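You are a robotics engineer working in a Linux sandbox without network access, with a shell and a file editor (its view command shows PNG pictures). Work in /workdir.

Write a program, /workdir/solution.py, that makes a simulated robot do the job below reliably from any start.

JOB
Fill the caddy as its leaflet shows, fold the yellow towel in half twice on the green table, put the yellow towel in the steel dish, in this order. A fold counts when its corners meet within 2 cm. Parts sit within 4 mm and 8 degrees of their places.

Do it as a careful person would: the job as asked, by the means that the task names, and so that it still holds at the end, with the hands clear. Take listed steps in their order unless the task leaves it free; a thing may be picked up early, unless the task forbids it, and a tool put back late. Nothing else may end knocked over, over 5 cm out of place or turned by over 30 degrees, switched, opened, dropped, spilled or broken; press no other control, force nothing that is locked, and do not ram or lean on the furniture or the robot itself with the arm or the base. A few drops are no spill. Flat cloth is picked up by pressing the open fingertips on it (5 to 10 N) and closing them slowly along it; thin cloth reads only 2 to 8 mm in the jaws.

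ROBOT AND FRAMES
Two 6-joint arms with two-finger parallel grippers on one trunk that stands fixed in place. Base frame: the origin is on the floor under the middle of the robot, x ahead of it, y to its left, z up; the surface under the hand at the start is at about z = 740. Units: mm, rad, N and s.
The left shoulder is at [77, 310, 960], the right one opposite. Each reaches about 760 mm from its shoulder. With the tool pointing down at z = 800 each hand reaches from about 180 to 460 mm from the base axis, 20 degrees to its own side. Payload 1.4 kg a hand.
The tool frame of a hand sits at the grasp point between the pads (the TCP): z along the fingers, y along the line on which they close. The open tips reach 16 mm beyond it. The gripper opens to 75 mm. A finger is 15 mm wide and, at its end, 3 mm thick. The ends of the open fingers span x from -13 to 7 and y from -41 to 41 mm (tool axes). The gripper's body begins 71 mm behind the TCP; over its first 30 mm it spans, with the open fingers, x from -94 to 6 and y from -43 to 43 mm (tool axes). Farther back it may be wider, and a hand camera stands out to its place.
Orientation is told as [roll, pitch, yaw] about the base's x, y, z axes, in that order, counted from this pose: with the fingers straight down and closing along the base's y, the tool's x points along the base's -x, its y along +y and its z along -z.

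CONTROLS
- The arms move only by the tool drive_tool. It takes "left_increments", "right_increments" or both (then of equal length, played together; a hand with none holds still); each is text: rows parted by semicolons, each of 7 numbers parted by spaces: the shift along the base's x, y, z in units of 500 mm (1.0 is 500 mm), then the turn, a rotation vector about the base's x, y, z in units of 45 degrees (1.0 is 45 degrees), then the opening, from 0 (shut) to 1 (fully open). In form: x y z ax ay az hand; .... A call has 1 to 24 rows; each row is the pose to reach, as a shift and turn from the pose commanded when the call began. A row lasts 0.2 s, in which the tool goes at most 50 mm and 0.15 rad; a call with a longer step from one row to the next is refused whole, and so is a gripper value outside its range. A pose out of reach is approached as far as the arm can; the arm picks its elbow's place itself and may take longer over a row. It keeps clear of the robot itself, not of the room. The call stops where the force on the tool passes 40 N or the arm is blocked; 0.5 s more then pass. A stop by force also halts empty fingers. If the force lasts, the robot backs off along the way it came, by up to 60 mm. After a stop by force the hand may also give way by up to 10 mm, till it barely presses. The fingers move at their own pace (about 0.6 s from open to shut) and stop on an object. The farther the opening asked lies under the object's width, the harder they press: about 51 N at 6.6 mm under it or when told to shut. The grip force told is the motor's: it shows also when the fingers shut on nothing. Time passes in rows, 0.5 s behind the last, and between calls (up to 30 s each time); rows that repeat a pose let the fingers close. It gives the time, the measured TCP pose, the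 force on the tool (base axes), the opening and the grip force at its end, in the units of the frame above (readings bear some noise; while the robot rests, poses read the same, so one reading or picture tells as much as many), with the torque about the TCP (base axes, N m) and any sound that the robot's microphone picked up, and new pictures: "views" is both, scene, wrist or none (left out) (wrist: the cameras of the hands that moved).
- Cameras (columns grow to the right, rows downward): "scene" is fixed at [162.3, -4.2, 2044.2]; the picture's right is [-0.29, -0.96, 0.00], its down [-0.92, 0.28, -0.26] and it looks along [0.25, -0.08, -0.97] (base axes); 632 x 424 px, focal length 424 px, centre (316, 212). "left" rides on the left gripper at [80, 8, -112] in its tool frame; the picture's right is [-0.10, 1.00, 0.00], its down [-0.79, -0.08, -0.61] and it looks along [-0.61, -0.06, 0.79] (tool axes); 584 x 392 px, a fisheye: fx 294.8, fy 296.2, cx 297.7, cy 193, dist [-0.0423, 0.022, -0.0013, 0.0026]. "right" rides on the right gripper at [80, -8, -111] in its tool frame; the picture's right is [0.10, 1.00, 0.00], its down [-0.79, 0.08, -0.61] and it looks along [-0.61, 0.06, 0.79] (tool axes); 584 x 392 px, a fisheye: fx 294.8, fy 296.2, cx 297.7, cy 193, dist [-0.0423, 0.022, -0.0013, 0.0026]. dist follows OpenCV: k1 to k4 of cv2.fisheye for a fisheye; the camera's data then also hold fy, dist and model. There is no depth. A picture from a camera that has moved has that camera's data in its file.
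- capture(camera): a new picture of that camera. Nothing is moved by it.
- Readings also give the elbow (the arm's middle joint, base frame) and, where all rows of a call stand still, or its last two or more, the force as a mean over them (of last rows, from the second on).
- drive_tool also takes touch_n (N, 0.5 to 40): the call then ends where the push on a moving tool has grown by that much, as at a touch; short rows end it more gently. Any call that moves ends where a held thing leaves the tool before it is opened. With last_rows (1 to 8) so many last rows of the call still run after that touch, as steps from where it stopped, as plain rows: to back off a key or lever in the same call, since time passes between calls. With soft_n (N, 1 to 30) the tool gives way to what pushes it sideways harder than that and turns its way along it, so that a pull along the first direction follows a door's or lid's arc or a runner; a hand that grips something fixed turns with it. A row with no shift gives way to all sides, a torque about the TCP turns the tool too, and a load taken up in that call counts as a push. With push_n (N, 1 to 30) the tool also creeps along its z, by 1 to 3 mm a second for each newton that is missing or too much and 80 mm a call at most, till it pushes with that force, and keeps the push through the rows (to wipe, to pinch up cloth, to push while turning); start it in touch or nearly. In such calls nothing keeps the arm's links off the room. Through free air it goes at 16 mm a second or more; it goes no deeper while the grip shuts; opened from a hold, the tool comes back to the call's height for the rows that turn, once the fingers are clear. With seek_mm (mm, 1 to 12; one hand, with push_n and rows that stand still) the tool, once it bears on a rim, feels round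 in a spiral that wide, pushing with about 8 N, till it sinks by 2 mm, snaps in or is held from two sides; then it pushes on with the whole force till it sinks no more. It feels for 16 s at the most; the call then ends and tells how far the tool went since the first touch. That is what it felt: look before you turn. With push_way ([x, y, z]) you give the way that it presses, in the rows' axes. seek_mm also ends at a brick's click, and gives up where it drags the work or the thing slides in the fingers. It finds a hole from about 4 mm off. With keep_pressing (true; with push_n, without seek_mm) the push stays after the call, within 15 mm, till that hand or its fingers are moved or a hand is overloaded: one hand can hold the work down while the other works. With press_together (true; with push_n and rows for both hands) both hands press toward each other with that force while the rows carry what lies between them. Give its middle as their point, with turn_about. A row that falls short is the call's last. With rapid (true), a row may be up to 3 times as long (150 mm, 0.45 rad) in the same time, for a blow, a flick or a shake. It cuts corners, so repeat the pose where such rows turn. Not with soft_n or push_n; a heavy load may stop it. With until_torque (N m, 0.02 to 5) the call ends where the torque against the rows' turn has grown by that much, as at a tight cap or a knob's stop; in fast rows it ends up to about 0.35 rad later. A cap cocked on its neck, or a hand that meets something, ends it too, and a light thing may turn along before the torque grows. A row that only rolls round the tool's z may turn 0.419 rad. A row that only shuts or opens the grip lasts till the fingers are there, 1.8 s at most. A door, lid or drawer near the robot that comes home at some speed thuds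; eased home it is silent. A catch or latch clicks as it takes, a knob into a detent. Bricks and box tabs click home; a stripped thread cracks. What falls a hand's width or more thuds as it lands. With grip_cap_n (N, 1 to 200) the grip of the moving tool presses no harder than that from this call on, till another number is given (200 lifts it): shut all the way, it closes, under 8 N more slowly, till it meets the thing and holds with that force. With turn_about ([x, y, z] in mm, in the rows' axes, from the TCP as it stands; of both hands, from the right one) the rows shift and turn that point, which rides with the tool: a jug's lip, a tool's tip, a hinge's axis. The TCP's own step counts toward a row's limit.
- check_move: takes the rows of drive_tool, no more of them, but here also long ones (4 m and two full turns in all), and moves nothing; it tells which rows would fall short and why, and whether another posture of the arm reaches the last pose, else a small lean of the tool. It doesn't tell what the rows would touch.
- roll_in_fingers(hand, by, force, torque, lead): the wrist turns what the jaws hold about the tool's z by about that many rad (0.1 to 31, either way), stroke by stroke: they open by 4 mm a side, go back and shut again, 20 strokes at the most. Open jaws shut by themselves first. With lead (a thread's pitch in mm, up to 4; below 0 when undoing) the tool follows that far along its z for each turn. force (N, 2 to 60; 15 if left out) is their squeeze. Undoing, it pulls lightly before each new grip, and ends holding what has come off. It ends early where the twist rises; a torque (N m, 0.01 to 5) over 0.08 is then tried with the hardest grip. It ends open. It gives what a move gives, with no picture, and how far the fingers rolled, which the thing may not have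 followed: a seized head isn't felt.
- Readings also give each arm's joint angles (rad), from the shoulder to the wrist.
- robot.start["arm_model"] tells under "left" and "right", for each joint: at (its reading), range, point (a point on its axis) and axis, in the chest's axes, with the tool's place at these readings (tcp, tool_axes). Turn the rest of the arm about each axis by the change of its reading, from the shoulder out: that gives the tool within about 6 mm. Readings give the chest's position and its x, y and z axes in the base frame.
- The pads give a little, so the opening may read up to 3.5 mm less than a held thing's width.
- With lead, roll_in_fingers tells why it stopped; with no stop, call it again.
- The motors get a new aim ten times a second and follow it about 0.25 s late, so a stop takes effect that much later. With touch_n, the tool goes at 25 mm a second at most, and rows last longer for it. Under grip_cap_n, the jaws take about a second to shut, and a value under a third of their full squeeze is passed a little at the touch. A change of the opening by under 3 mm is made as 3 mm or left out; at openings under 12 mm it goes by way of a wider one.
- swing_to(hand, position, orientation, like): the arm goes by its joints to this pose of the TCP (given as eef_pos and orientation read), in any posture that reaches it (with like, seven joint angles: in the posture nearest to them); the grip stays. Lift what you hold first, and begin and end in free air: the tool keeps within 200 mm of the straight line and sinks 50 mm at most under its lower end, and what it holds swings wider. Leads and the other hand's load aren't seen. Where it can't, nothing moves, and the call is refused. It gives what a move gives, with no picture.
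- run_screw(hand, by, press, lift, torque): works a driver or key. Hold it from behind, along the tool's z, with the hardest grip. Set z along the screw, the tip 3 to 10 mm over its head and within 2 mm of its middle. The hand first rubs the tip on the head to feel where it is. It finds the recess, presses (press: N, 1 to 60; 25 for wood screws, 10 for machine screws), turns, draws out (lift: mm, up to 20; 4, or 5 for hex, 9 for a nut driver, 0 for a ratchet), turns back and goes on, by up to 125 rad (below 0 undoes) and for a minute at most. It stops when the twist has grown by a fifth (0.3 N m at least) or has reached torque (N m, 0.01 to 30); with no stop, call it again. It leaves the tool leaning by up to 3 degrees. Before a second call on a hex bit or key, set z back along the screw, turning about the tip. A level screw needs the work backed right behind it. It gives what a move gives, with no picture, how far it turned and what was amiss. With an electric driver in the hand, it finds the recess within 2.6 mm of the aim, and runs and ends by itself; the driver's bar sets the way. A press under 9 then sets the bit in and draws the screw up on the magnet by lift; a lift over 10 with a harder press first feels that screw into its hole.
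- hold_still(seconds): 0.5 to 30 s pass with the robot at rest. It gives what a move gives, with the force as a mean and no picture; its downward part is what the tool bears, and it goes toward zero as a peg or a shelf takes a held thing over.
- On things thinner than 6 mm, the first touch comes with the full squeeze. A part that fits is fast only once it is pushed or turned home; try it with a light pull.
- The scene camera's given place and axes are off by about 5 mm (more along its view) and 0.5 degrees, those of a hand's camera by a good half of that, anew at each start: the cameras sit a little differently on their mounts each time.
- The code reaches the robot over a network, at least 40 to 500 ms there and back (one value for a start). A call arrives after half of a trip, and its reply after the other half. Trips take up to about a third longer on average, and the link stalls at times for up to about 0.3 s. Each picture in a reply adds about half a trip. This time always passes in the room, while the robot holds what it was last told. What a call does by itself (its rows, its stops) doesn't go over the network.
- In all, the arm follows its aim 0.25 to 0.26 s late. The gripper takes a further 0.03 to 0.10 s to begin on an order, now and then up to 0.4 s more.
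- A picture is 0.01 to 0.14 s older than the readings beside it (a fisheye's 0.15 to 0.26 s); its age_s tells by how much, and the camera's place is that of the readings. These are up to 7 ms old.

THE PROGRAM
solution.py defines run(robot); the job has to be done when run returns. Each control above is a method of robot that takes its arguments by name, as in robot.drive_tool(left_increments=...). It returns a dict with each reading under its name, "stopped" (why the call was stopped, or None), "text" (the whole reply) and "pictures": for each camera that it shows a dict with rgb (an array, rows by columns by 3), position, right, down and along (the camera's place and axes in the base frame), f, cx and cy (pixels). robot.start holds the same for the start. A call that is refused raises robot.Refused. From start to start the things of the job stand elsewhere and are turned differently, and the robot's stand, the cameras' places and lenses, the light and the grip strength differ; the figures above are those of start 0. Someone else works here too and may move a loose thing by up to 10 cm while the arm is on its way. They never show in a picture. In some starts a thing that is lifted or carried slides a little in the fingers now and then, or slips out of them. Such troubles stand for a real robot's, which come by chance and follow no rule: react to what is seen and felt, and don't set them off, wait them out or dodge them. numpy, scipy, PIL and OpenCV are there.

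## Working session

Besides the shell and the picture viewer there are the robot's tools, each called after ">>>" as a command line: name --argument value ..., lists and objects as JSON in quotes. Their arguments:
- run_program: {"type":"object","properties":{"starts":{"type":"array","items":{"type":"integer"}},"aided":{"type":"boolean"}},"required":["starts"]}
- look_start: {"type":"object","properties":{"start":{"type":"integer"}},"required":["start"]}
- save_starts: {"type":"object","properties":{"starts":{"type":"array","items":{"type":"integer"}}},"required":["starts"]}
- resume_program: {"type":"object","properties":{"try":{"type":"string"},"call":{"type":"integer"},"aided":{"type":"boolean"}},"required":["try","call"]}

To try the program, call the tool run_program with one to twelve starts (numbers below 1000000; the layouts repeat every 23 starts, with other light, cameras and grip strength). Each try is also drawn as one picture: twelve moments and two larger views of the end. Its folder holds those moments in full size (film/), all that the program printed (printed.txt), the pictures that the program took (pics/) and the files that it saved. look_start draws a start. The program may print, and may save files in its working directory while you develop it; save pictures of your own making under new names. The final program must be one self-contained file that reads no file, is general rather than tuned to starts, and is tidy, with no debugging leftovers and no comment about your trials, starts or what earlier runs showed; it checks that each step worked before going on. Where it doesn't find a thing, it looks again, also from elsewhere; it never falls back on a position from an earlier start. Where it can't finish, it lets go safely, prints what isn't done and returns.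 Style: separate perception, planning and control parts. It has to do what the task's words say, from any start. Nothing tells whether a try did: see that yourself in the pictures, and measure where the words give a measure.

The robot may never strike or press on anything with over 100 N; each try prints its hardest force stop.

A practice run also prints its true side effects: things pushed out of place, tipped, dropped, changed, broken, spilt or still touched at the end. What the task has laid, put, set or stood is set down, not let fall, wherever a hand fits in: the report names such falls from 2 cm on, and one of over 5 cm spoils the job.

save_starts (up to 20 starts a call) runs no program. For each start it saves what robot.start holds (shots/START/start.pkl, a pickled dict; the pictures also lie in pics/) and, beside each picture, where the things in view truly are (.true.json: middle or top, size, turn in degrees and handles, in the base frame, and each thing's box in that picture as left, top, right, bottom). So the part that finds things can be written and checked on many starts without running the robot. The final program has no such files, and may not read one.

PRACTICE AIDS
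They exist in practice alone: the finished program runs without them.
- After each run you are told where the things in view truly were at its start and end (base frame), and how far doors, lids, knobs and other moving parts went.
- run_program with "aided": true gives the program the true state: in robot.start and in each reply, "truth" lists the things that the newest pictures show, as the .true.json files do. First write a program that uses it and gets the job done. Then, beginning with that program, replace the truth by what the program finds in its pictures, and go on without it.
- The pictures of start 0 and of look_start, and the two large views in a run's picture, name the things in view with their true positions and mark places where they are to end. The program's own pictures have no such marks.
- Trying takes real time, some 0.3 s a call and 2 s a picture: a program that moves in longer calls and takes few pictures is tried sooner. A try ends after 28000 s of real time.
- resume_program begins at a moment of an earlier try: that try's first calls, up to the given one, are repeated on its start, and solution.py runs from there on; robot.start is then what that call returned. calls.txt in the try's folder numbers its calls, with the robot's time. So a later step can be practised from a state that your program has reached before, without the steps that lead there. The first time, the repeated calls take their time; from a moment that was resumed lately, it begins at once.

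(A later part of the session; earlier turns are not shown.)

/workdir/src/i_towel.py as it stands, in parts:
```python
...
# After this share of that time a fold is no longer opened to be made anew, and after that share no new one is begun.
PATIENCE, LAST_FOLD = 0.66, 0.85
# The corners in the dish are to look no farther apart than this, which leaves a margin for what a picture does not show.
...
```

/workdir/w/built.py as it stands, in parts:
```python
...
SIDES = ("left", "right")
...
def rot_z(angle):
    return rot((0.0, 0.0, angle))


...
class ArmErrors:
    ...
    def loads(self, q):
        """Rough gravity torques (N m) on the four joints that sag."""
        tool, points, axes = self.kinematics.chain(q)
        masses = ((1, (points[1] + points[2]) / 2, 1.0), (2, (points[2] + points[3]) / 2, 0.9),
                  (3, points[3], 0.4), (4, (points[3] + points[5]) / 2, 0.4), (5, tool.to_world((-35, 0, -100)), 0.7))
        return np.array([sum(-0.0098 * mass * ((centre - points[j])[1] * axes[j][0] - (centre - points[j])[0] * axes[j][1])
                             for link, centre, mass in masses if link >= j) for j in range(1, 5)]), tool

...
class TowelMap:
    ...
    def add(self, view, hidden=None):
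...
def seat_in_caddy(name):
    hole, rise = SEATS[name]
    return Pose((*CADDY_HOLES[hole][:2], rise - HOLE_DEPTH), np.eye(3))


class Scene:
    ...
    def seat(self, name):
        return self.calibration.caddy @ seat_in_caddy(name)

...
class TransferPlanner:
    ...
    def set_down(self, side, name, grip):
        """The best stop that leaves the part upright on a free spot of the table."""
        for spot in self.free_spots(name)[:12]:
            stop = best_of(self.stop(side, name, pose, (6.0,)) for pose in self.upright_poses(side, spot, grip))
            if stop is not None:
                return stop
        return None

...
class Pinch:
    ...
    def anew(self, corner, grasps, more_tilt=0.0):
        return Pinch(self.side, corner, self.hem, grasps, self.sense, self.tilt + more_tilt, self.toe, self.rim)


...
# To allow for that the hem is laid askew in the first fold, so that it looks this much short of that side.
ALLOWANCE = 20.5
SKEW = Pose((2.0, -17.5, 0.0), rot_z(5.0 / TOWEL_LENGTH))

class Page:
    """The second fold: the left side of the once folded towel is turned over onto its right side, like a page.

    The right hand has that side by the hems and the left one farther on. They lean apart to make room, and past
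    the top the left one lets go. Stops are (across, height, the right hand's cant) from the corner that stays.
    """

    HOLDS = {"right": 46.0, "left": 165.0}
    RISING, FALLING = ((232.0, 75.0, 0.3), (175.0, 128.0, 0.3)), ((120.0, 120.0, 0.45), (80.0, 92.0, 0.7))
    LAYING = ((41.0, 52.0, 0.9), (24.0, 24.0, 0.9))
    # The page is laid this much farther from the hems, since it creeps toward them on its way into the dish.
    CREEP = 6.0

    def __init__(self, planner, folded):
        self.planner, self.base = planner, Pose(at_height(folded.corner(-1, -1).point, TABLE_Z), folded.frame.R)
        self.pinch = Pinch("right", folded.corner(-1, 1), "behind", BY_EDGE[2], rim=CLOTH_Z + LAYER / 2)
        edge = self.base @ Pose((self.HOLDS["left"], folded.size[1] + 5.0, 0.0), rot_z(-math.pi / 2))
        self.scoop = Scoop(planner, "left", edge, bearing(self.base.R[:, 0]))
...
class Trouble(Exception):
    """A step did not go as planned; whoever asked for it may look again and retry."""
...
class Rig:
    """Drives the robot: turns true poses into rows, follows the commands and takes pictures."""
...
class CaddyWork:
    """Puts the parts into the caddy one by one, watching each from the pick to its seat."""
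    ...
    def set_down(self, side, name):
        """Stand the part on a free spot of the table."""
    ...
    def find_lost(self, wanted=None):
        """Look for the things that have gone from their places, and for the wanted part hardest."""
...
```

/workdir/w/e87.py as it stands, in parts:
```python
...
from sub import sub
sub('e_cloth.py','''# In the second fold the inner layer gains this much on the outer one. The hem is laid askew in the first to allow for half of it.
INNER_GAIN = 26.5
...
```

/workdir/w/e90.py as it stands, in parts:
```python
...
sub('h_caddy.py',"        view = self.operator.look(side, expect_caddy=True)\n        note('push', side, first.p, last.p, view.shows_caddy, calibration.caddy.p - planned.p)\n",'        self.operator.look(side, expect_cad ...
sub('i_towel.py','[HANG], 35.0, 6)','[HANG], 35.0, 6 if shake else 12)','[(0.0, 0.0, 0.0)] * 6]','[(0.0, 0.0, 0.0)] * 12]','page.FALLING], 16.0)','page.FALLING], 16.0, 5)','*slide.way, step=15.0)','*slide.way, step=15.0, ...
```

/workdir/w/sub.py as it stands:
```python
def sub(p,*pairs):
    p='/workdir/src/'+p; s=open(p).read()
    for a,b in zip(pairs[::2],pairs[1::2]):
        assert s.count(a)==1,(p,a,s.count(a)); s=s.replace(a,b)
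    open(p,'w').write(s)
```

View /workdir/w/a.png

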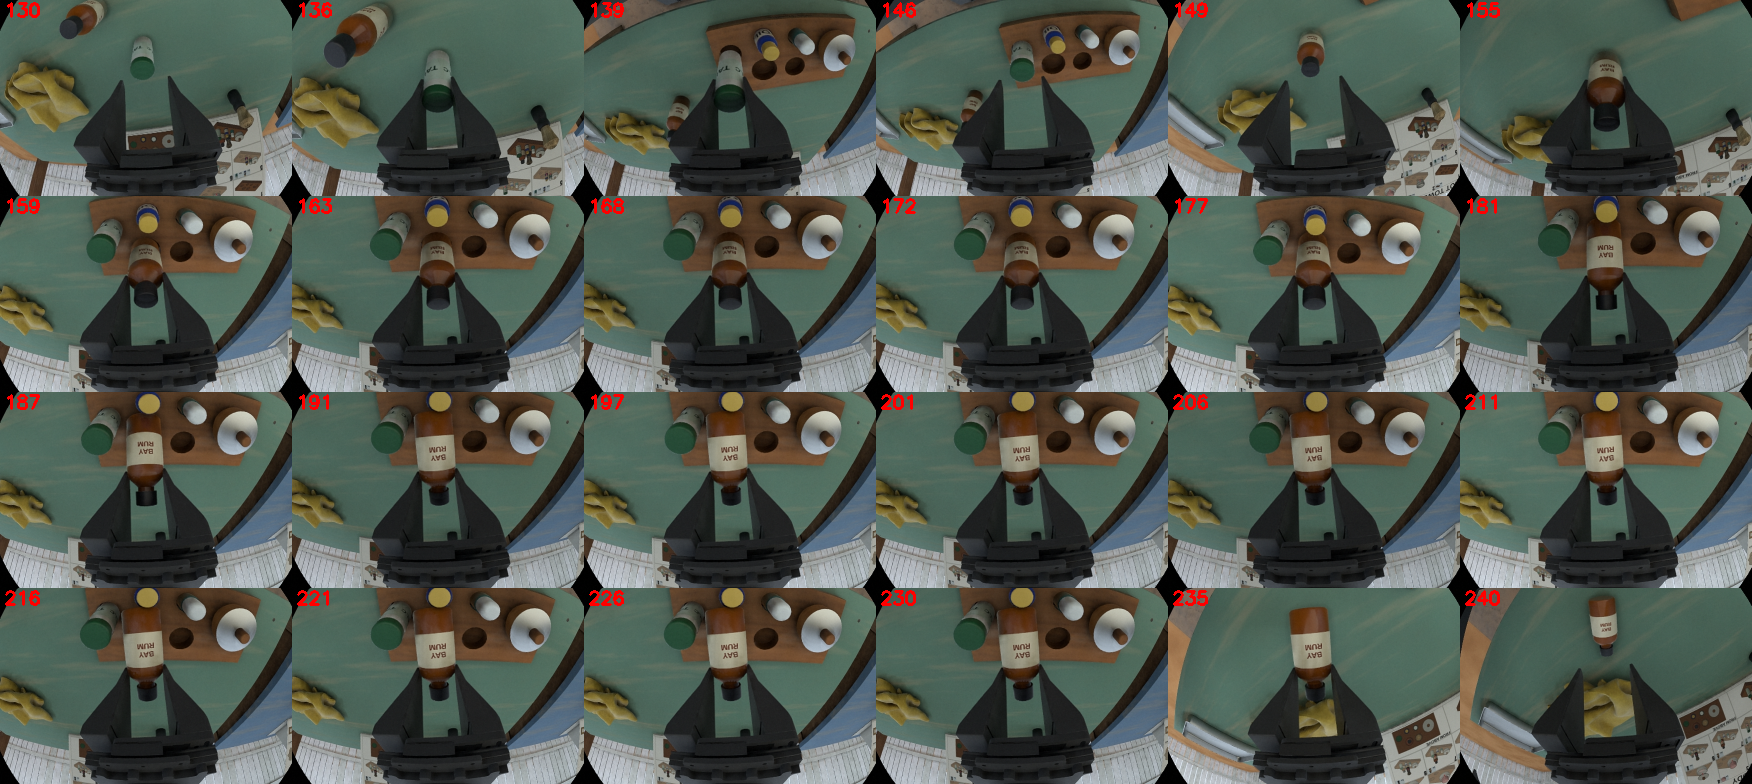

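View /workdir/w/b.png

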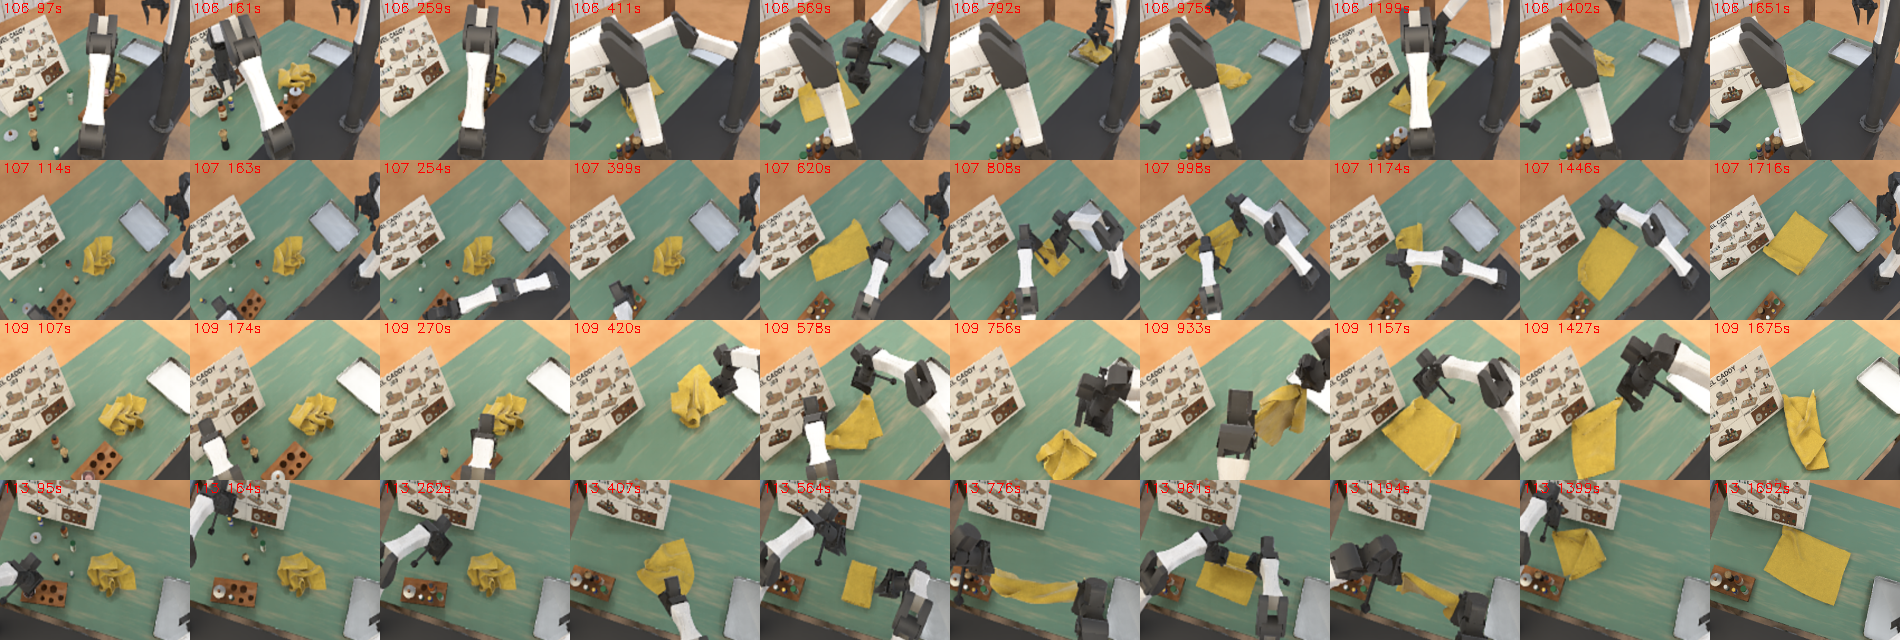

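```bash
cd /workdir; sed -n '/def install/,/def fill/p' src/h_caddy.py; sed -n 150,200p src/h_caddy.py
```

```text
    def install(self, name):
        """Bring the part into its seat."""
        failed = []
        for _ in range(7):
            side = next((side for side in SIDES if self.operator.loads[side]), None)
            try:
                self.find_lost(name)
                if side is None:
                    transfer = self.planner.transfer(name, failed)
                    if transfer is None:
                        self.scene.lost.add(name)
                        raise Trouble(f"no hand can take the {name}")
                    side = transfer.side
                    note('==', name, side, round(math.degrees(math.acos(-transfer.pick.pose.R[2, 2]))), self.rig.reply['t'])
                    self.pick(side, name, transfer.pick)
                self.put(side, name)
                return
            except Trouble as trouble:
                note('TROUBLE', trouble)
                print(f"Trying again: {trouble}.")
                if side is not None:
                    failed.append(side)
                    self.operator.rise(side, 40.0)
        raise Trouble(f"the {name} does not get into the caddy")

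    def fill(self):
            return True
        rig.play(side, rocked(goal, middle, np.linspace(-sunk, HOVER, 7), np.linspace(0.02, 0.0, 7)))
        return False

    def release(self, side, stop, place):
        """Open the fingers with the arm at ease, go up, and see that the part is at its place."""
        rig, scene, name = self.rig, self.scene, self.operator.loads[side].name
        hand = rig.hand(side)
        rig.play(side, [hand] * 3, [stop.opening])
        if stop.shortfall:
            # The soap has left the fingers; narrowed, they cannot take the bowl along from within.
            rig.grip({side: stop.opening - 12.0}, 2)
        self.operator.loads[side] = None
        scene.things[name] = Solid(SHAPES[name], place)
        above = hand.shifted(stop.above.p - stop.pose.p)
        rig.play(side, straight(hand, above, 12.0) + [above])
        return self.operator.look(side)

    def check_seat(self, name, view, again=True):
        """Whether the view shows the part in its seat; if not, the scene takes it as loose."""
        scene, seated = self.scene, Solid(SHAPES[name], self.scene.seat(name))
        if name == "soap" and scene.shows_soap_in_bowl(view):
            return True
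        hidden = scene.hidden(name, "towel", *(("bowl",) if name == "lid" else ()))
        tight = fit_part([view], seated, seated.play(1.0, 1.0, 0.02), hidden, (4.0, 2.5, 2.0))
        loose = fit_part([view], seated, seated.play(5.0, 8.0, 0.1), hidden, (16.0, 8.0, 4.0, 2.5, 2.0))
        part, share = loose if loose[1] > tight[1] + 0.15 else tight
        miss = np.subtract(*(solid.pose.to_world(solid.shape.height / 2 * UP) for solid in (part, seated)))
        note('seated', name, tight[1], loose[1], miss, tilt_of(part.pose) * 57, view.shows_caddy)
        if share > 0.35 and math.hypot(*miss[:2], max(miss[2], 0.0)) < 3.5 and tilt_of(part.pose) < 0.1:
            return True
        if again:
            points = seated.pose.to_world([(x, y, 20.0) for x in (-50.0, 50.0) for y in (-50.0, 50.0)])
            return self.check_seat(name, self.operator.view(view.side, points, (220.0, 270.0), expect_caddy=True), False)
        del scene.seated[name]
        scene.things[name] = part
        if share <= 0.35:
            scene.lost.add(name)
        return False

    def put(self, side, name):
        scene, load = self.scene, self.operator.loads[side]
        stop = self.planner.place(side, name, load.grip)
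        if stop is None:
            self.set_down(side, name)
            raise Trouble(f"the {name} has to be taken anew")
        seat = scene.seat(name).p[2] + stop.shortfall
        mouth = CADDY_TOP if SEATS[name][0] == name else scene.seat("bowl").p[2] + SHAPES["bowl"].height
        lift = 25.0 if self.foot(side)[2] < CADDY_TOP + 5.0 else 0.0
        note('place', name, stop.shortfall, stop.opening, stop.merit)
        try:
```

```bash
cd /workdir; cat > w/e91.py <<'E'
import sys; sys.path.insert(0,'/workdir/w')
from sub import sub
sub('h_caddy.py','''        """Bring the part into its seat."""
        failed = []
        for _ in range(7):
            side = next((side for side in SIDES if self.operator.loads[side]), None)
            try:
                self.find_lost(name)
''','''        """Bring the part into its seat. If that fails twice in one hold, it may have turned in the fingers and is taken anew."""
        failed, misses = [], 0
        for _ in range(10):
            side = next((side for side in SIDES if self.operator.loads[side]), None)
            misses = misses + 1 if side else 0
            try:
                self.find_lost(name)
                if misses == 2:
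                    self.set_down(side, name)
                    self.scene.lost.add(name)
                    raise Trouble(f"the {name} has to be taken anew")
''')
sub('e_cloth.py','ALLOWANCE = 20.5','ALLOWANCE = 20.0','(2.0, -17.5, 0.0)','(2.0, -16.5, 0.0)','((41.0, 52.0, 0.9), (24.0, 24.0, 0.9))','((44.0, 52.0, 0.9), (27.0, 24.0, 0.9))')
sub('i_towel.py','0.66, 0.85','0.6, 0.92')
E
python w/e91.py && python w/build.py && python w/t43.py && cp w/built.py w/final.py; grep -n "def find_lost" -A16 w/final.py; diff w/solution_088.py w/final.py
rm -f w/ticket_*; cat > solution.py <<'E'
import sys,time,os; sys.path.insert(0,'/workdir/w')
import final as F
class Stop(BaseException): pass
def run(robot):
    k=0
    while True:
        try: os.close(os.open(f'/workdir/w/ticket_{k}',os.O_CREAT|os.O_EXCL)); break
        except FileExistsError: k+=1
    victim=('bowl','soap','lid','wax')[k%4]; t0=time.monotonic(); left=[2]
    enter,install,take=F.CaddyWork.enter,F.CaddyWork.install,F.Rig.take
    def enter2(s,side,name,*a):
        if name==victim and left[0]:
            left[0]-=1; raise F.Trouble(f'INJECTED miss of the {name}')
        return enter(s,side,name,*a)
    def install2(s,name):
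        install(s,name); print('seated',name)
        if name==victim: raise Stop('victim seated')
    def take2(s,r):
        if time.monotonic()-t0>540: raise Stop('time')
        return take(s,r)
    F.CaddyWork.enter,F.CaddyWork.install,F.Rig.take=enter2,install2,take2
    try: F.run(robot)
    except Stop as e: print('STOP',e)
E
python -c "import solution"
```

```text
ONLY LOG d_scene 91
3833 lines; longest 139
DUP set()
UNUSED ['__matmul__']
SELF {'up'}
unused local colours_at 845 {'depth', 'eye', 'rays'}
3124:    def find_lost(self, wanted=None):
3125-        """Look for the things that have gone from their places, and for the wanted part hardest."""
3126-        if "caddy" in self.scene.lost:
3127-            self.scene.lost.discard("caddy")
3128-            side = next((side for side in SIDES if self.operator.loads[side]), "left")
3129-            points = self.scene.calibration.caddy.to_world([(x, y, 0.0) for x in (-130, 0, 130) for y in (-80, 80)])
3130-            self.operator.park(other(side))
3131-            self.operator.view(side, points, (300.0, 350.0), expect_caddy=True)
3132-        if any(self.operator.loads.values()):
3133-            return
3134-        if wanted is not None and wanted not in self.scene.things:
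3135-            self.scene.lost.add(wanted)
3136-        for name in sorted(self.scene.lost):
3137-            if name in self.scene.lost:
3138-                self.locate(name, 2 if name == wanted else 1)
3139-        missing, self.scene.lost = self.scene.lost, set()
3140-        if wanted in missing:
2063,2064c2063,2064
< ALLOWANCE = 20.5
< SKEW = Pose((2.0, -17.5, 0.0), rot_z(5.0 / TOWEL_LENGTH))
---
> ALLOWANCE = 20.0
> SKEW = Pose((2.0, -16.5, 0.0), rot_z(5.0 / TOWEL_LENGTH))
2076c2076
<     LAYING = ((41.0, 52.0, 0.9), (24.0, 24.0, 0.9))
---
>     LAYING = ((44.0, 52.0, 0.9), (27.0, 24.0, 0.9))
3144,3146c3144,3146
<         """Bring the part into its seat."""
<         failed = []
<         for _ in range(7):
---
>         """Bring the part into its seat. If that fails twice in one hold, it may have turned in the fingers and is taken anew."""
>         failed, misses = [], 0
>         for _ in range(10):
3147a3148
>             misses = misses + 1 if side else 0
3149a3151,3154
>                 if misses == 2:
>                     self.set_down(side, name)
>                     self.scene.lost.add(name)
>                     raise Trouble(f"the {name} has to be taken anew")
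3388c3393
< ROBOT_SECONDS, REAL_SECONDS = 1900.0, 5300.0
---
> ROBOT_SECONDS, REAL_SECONDS = 7500.0, 22000.0
3390c3395
< PATIENCE, LAST_FOLD = 0.66, 0.85
---
> PATIENCE, LAST_FOLD = 0.6, 0.92
```

>>> run_program --starts '[118,119,120,121]' --aided true

```text
start 118: the program ran to its end; ended at 229 s after 146 calls; force stops 0; side effects: none; picture: runs/089_start118/film.png
truly, at the start (base frame, mm): wooden caddy middle [233.0, 109.0, 752.0], turned -90.0 degrees; lather bowl middle [262.0, 285.0, 761.0], turned -96.0 degrees; lather brush middle [420.0, -13.0, 785.0], turned -178.0 degrees; wax stick middle [363.0, 171.0, 768.0], turned -72.0 degrees; aftershave flask middle [261.0, -168.0, 785.0], turned -63.0 degrees; talc shaker middle [354.0, 11.0, 777.0], turned 35.0 degrees; beard oil middle [338.0, -89.0, 772.0], turned -40.0 degrees; soap cake middle [419.0, 153.0, 753.0], turned -83.0 degrees; bowl lid middle [449.0, 227.0, 753.0], turned -175.0 degrees; yellow towel middle [326.0, -301.0, 760.0], its own corners [[341.0, -243.0, 743.0], [231.0, -354.0, 749.0], [346.0, -468.0, 743.0], [418.0, -269.0, 743.0]], 34% lying open; green table top [460.0, -250.0, 740.0], turned -90.0 degrees; steel dish top [295.0, -635.0, 744.0], turned -90.0 degrees; label feeder middle [341.0, 730.0, 777.0], turned -90.0 degrees; steel dish middle [295.0, -635.0, 755.0], turned -90.0 degrees
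truly, at the end (base frame, mm): wooden caddy middle [265.0, 109.0, 752.0], turned -94.0 degrees; lather bowl middle [257.0, 176.0, 768.0], turned -109.0 degrees; lather brush middle [420.0, -13.0, 785.0], turned -178.0 degrees; wax stick middle [236.0, 115.0, 775.0], turned -31.0 degrees; aftershave flask middle [261.0, -168.0, 785.0], turned -63.0 degrees; talc shaker middle [354.0, 11.0, 777.0], turned 35.0 degrees; beard oil middle [338.0, -89.0, 772.0], turned -40.0 degrees; bowl lid middle [257.0, 176.0, 796.0], turned 164.0 degrees; yellow towel middle [326.0, -301.0, 760.0], its own corners [[341.0, -243.0, 743.0], [231.0, -354.0, 749.0], [346.0, -468.0, 743.0], [418.0, -269.0, 743.0]], 34% lying open; green table top [460.0, -250.0, 740.0], turned -90.0 degrees; steel dish top [295.0, -635.0, 744.0], turned -90.0 degrees; caddy leaflet middle [690.0, 87.0, 873.0], turned -89.0 degrees
truly, parts that move: mailer right inner wall turns from 90 (shut) to 0 (open) degrees: -0 at the start, -0 to -0 on the way, -0 at the end
seated bowl
seated soap
seated lid
Trying again: INJECTED miss of the wax.
Trying again: INJECTED miss of the wax.
Trying again: the wax has to be taken anew.
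seated wax
STOP victim seated

start 119: the program ran to its end; ended at 228 s after 119 calls; force stops 0; side effects: none; picture: runs/089_start119/film.png
truly, at the start (base frame, mm): wooden caddy middle [289.0, 181.0, 752.0], turned -91.0 degrees; lather bowl middle [410.0, 307.0, 761.0], turned -115.0 degrees; lather brush middle [526.0, 107.0, 785.0], turned 22.0 degrees; wax stick middle [445.0, 104.0, 768.0], turned 107.0 degrees; aftershave flask middle [545.0, 190.0, 785.0], turned 84.0 degrees; talc shaker middle [587.0, -22.0, 777.0], turned 131.0 degrees; beard oil middle [567.0, 29.0, 772.0], turned -10.0 degrees; soap cake middle [494.0, 38.0, 753.0], turned -125.0 degrees; bowl lid middle [576.0, 341.0, 753.0], turned 130.0 degrees; yellow towel middle [442.0, -159.0, 757.0], its own corners [[459.0, -97.0, 743.0], [342.0, -203.0, 750.0], [457.0, -333.0, 743.0], [554.0, -105.0, 743.0]], 38% lying open; green table top [560.0, -150.0, 740.0], turned -90.0 degrees; steel dish top [395.0, -535.0, 744.0], turned -90.0 degrees; steel dish middle [395.0, -535.0, 755.0], turned -90.0 degrees
truly, at the end (base frame, mm): wooden caddy middle [289.0, 181.0, 752.0], turned -91.0 degrees; lather bowl middle [278.0, 246.0, 768.0], turned -132.0 degrees; lather brush middle [526.0, 107.0, 785.0], turned 22.0 degrees; wax stick middle [445.0, 104.0, 768.0], turned 107.0 degrees; aftershave flask middle [545.0, 190.0, 785.0], turned 84.0 degrees; talc shaker middle [587.0, -22.0, 777.0], turned 131.0 degrees; beard oil middle [567.0, 29.0, 772.0], turned -10.0 degrees; soap cake middle [277.0, 245.0, 764.0], turned -98.0 degrees; bowl lid middle [278.0, 246.0, 796.0], turned 116.0 degrees; yellow towel middle [442.0, -159.0, 757.0], its own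 corners [[459.0, -97.0, 743.0], [342.0, -203.0, 750.0], [457.0, -333.0, 743.0], [554.0, -105.0, 743.0]], 38% lying open; green table top [560.0, -150.0, 740.0], turned -90.0 degrees; steel dish top [395.0, -535.0, 744.0], turned -90.0 degrees; label feeder middle [441.0, 830.0, 777.0], turned -90.0 degrees
seated bowl
Trying again: the soap has slipped out of the fingers.
seated soap
Trying again: INJECTED miss of the lid.
Trying again: INJECTED miss of the lid.
Trying again: the lid has to be taken anew.
seated lid
STOP victim seated

start 120: the program ran to its end; ended at 113 s after 63 calls; force stops 0; side effects: none; picture: runs/089_start120/film.png
truly, at the start (base frame, mm): wooden caddy middle [375.0, 71.0, 752.0], turned -88.0 degrees; lather bowl middle [329.0, 259.0, 761.0], turned -68.0 degrees; lather brush middle [510.0, 57.0, 785.0], turned -52.0 degrees; wax stick middle [490.0, 246.0, 768.0], turned -128.0 degrees; aftershave flask middle [607.0, 209.0, 785.0], turned 103.0 degrees; talc shaker middle [497.0, 134.0, 777.0], turned -48.0 degrees; beard oil middle [585.0, -126.0, 772.0], turned 150.0 degrees; soap cake middle [636.0, 46.0, 753.0], turned -65.0 degrees; bowl lid middle [548.0, -47.0, 753.0], turned 24.0 degrees; yellow towel middle [443.0, -212.0, 761.0], its own corners [[462.0, -148.0, 743.0], [347.0, -257.0, 752.0], [440.0, -371.0, 743.0], [538.0, -183.0, 743.0]], 33% lying open; green table top [560.0, -200.0, 740.0], turned -90.0 degrees; steel dish top [395.0, -585.0, 744.0], turned -90.0 degrees; label feeder middle [441.0, 780.0, 777.0], turned -90.0 degrees; steel dish middle [395.0, -585.0, 755.0], turned -90.0 degrees
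truly, at the end (base frame, mm): wooden caddy middle [375.0, 71.0, 752.0], turned -87.0 degrees; lather bowl middle [360.0, 137.0, 768.0], turned -72.0 degrees; lather brush middle [510.0, 57.0, 785.0], turned -52.0 degrees; wax stick middle [490.0, 246.0, 768.0], turned -128.0 degrees; aftershave flask middle [607.0, 209.0, 785.0], turned 103.0 degrees; talc shaker middle [497.0, 134.0, 777.0], turned -48.0 degrees; beard oil middle [585.0, -126.0, 772.0], turned 150.0 degrees; soap cake middle [636.0, 46.0, 753.0], turned -65.0 degrees; bowl lid middle [548.0, -47.0, 753.0], turned 24.0 degrees; yellow towel middle [443.0, -212.0, 761.0], its own corners [[462.0, -148.0, 743.0], [347.0, -257.0, 752.0], [440.0, -371.0, 743.0], [538.0, -183.0, 743.0]], 33% lying open; green table top [560.0, -200.0, 740.0], turned -90.0 degrees; label feeder middle [441.0, 780.0, 777.0], turned -90.0 degrees; caddy leaflet middle [778.0, 64.0, 873.0], turned -89.0 degrees
Trying again: INJECTED miss of the bowl.
Trying again: INJECTED miss of the bowl.
Trying again: the bowl has to be taken anew.
seated bowl
STOP victim seated

start 121: the program ran to its end; ended at 170 s after 95 calls; force stops 0; side effects: none; picture: runs/089_start121/film.png
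truly, at the start (base frame, mm): wooden caddy middle [261.0, 223.0, 752.0], turned -96.0 degrees; lather bowl middle [310.0, 416.0, 761.0], turned -64.0 degrees; lather brush middle [458.0, 4.0, 785.0], turned -93.0 degrees; wax stick middle [378.0, 68.0, 768.0], turned 120.0 degrees; aftershave flask middle [548.0, 196.0, 785.0], turned -31.0 degrees; talc shaker middle [277.0, 43.0, 777.0], turned -170.0 degrees; beard oil middle [559.0, 314.0, 772.0], turned 56.0 degrees; soap cake middle [418.0, 438.0, 753.0], turned -79.0 degrees; bowl lid middle [458.0, 287.0, 753.0], turned 38.0 degrees; yellow towel middle [405.0, -77.0, 761.0], its own corners [[425.0, -14.0, 743.0], [318.0, -128.0, 748.0], [430.0, -234.0, 743.0], [499.0, -32.0, 763.0]], 30% lying open; green table top [510.0, -100.0, 740.0], turned -90.0 degrees; steel dish top [345.0, -485.0, 744.0], turned -90.0 degrees; steel dish middle [345.0, -485.0, 755.0], turned -90.0 degrees
truly, at the end (base frame, mm): wooden caddy middle [268.0, 223.0, 752.0], turned -96.0 degrees; lather bowl middle [263.0, 288.0, 768.0], turned -108.0 degrees; lather brush middle [458.0, 4.0, 785.0], turned -93.0 degrees; wax stick middle [378.0, 68.0, 768.0], turned 120.0 degrees; aftershave flask middle [548.0, 196.0, 785.0], turned -31.0 degrees; talc shaker middle [277.0, 43.0, 777.0], turned -170.0 degrees; beard oil middle [559.0, 314.0, 772.0], turned 56.0 degrees; soap cake middle [264.0, 289.0, 764.0], turned -107.0 degrees; bowl lid middle [458.0, 287.0, 753.0], turned 38.0 degrees; yellow towel middle [405.0, -77.0, 761.0], its own corners [[425.0, -14.0, 743.0], [318.0, -128.0, 748.0], [430.0, -234.0, 743.0], [499.0, -32.0, 763.0]], 30% lying open; green table top [510.0, -100.0, 740.0], turned -90.0 degrees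; steel dish top [345.0, -485.0, 744.0], turned -90.0 degrees; label feeder middle [391.0, 880.0, 777.0], turned -90.0 degrees; caddy leaflet middle [717.0, 263.0, 873.0], turned -87.0 degrees
seated bowl
Trying again: the soap is not where it was.
Trying again: INJECTED miss of the soap.
Trying again: INJECTED miss of the soap.
Trying again: the soap has to be taken anew.
seated soap
STOP victim seated
```

```bash
cd /workdir; cp w/final.py solution.py; python -c "import solution; print(solution.run, solution.ROBOT_SECONDS)"
```

```text
<function run at 0x7f1b813891c0> 7500.0
```

```bash
cd /workdir; cmp solution.py w/final.py && cmp w/built.py solution.py && echo same; grep -nE "open\(|pickle|truth|note\(|/workdir|sys\.path" solution.py | head; cd /tmp/rp; timeout 70 python /workdir/w/t43.py 087_start100 2>&1 | tail -n 2; cd /workdir; python - <<'E'
import numpy as np, solution as S
from scipy.spatial.distance import pdist
C={108:[(553,-373),(554,-370),(556,-372),(557,-385)],110:[(498,-363),(496,-373),(501,-383),(505,-368)],111:[(510,-323),(510,-338),(505,-329),(507,-315)],112:[(486,-483),(482,-487),(488,-498),(488,-479)],114:[(494,-483),(492,-486),(501,-499),(497,-476)],115:[(546,-488),(546,-495),(549,-504),(553,-486)],116:[(512,-549),(506,-530),(521,-535),(508,-542)]}
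print({k:round(pdist(v).max(),1) for k,v in C.items()})
P={108:((343,300,-99),dict(brush=(364,302),wax=(315,308),flask=(353,255),talc=(313,218),oil=(302,265),lid=(341,368))),112:((288,261,-92),dict(brush=(308,264),wax=(259,265),flask=(305,215),talc=(270,173),oil=(252,221),lid=(277,328))),115:((343,261,-91),dict(brush=(362,265),wax=(313,264),flask=(359,216),talc=(324,174),oil=(307,220),lid=(332,326))),116:((306,255,-86),dict(brush=(325,261),wax=(275,258),flask=(326,213),talc=(295,167),oil=(273,213),lid=(290,320)))}
for k,((x,y,a),ps) in P.items():
    print(k,{n:round(float(np.linalg.norm((S.rot_z(np.radians(a))@S.seat_in_caddy(n).p)[:2]+(x,y)-np.array(p))),1) for n,p in ps.items()})
import cv2
cv2.imwrite('w/a.png',np.hstack([cv2.resize(cv2.imread(f'runs/088_start{s}/film.png')[600:,:640],None,fx=.75,fy=.75) for s in (108,112,115,116)]))
E
```

```text
same
Done.
087_start100 482 42
{108: np.float64(15.3), 110: np.float64(20.2), 111: np.float64(23.2), 112: np.float64(19.0), 114: np.float64(23.3), 115: np.float64(18.4), 116: np.float64(19.9)}
108 {'brush': 1.3, 'wax': 1.2, 'flask': 1.6, 'talc': 1.5, 'oil': 1.0, 'lid': 1.0}
112 {'brush': 0.3, 'wax': 1.3, 'flask': 1.5, 'talc': 1.9, 'oil': 0.6, 'lid': 1.5}
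115 {'brush': 1.1, 'wax': 1.5, 'flask': 1.4, 'talc': 1.5, 'oil': 1.4, 'lid': 1.2}
116 {'brush': 0.9, 'wax': 1.4, 'flask': 1.2, 'talc': 1.1, 'oil': 2.3, 'lid': 0.6}
```

View /workdir/w/a.png

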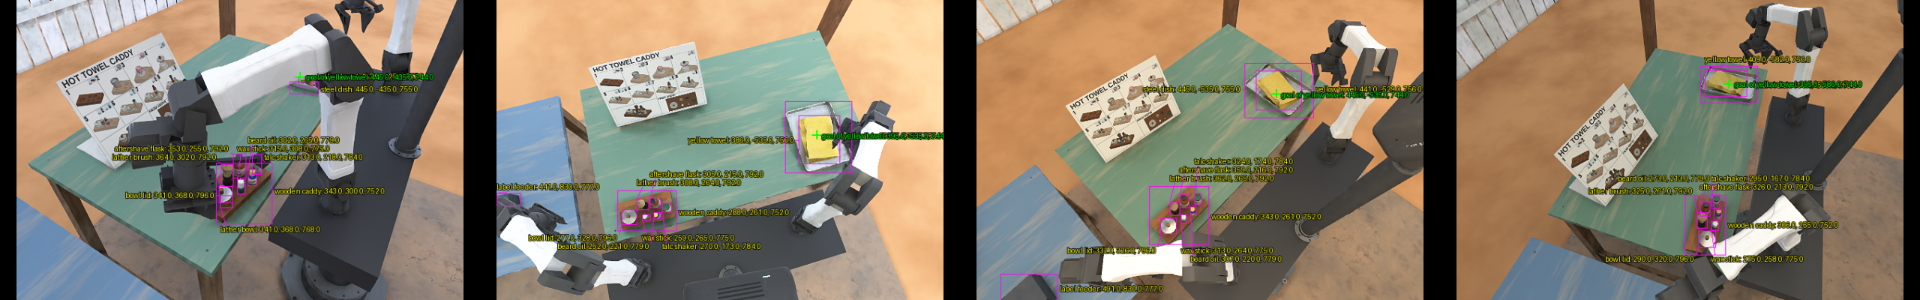

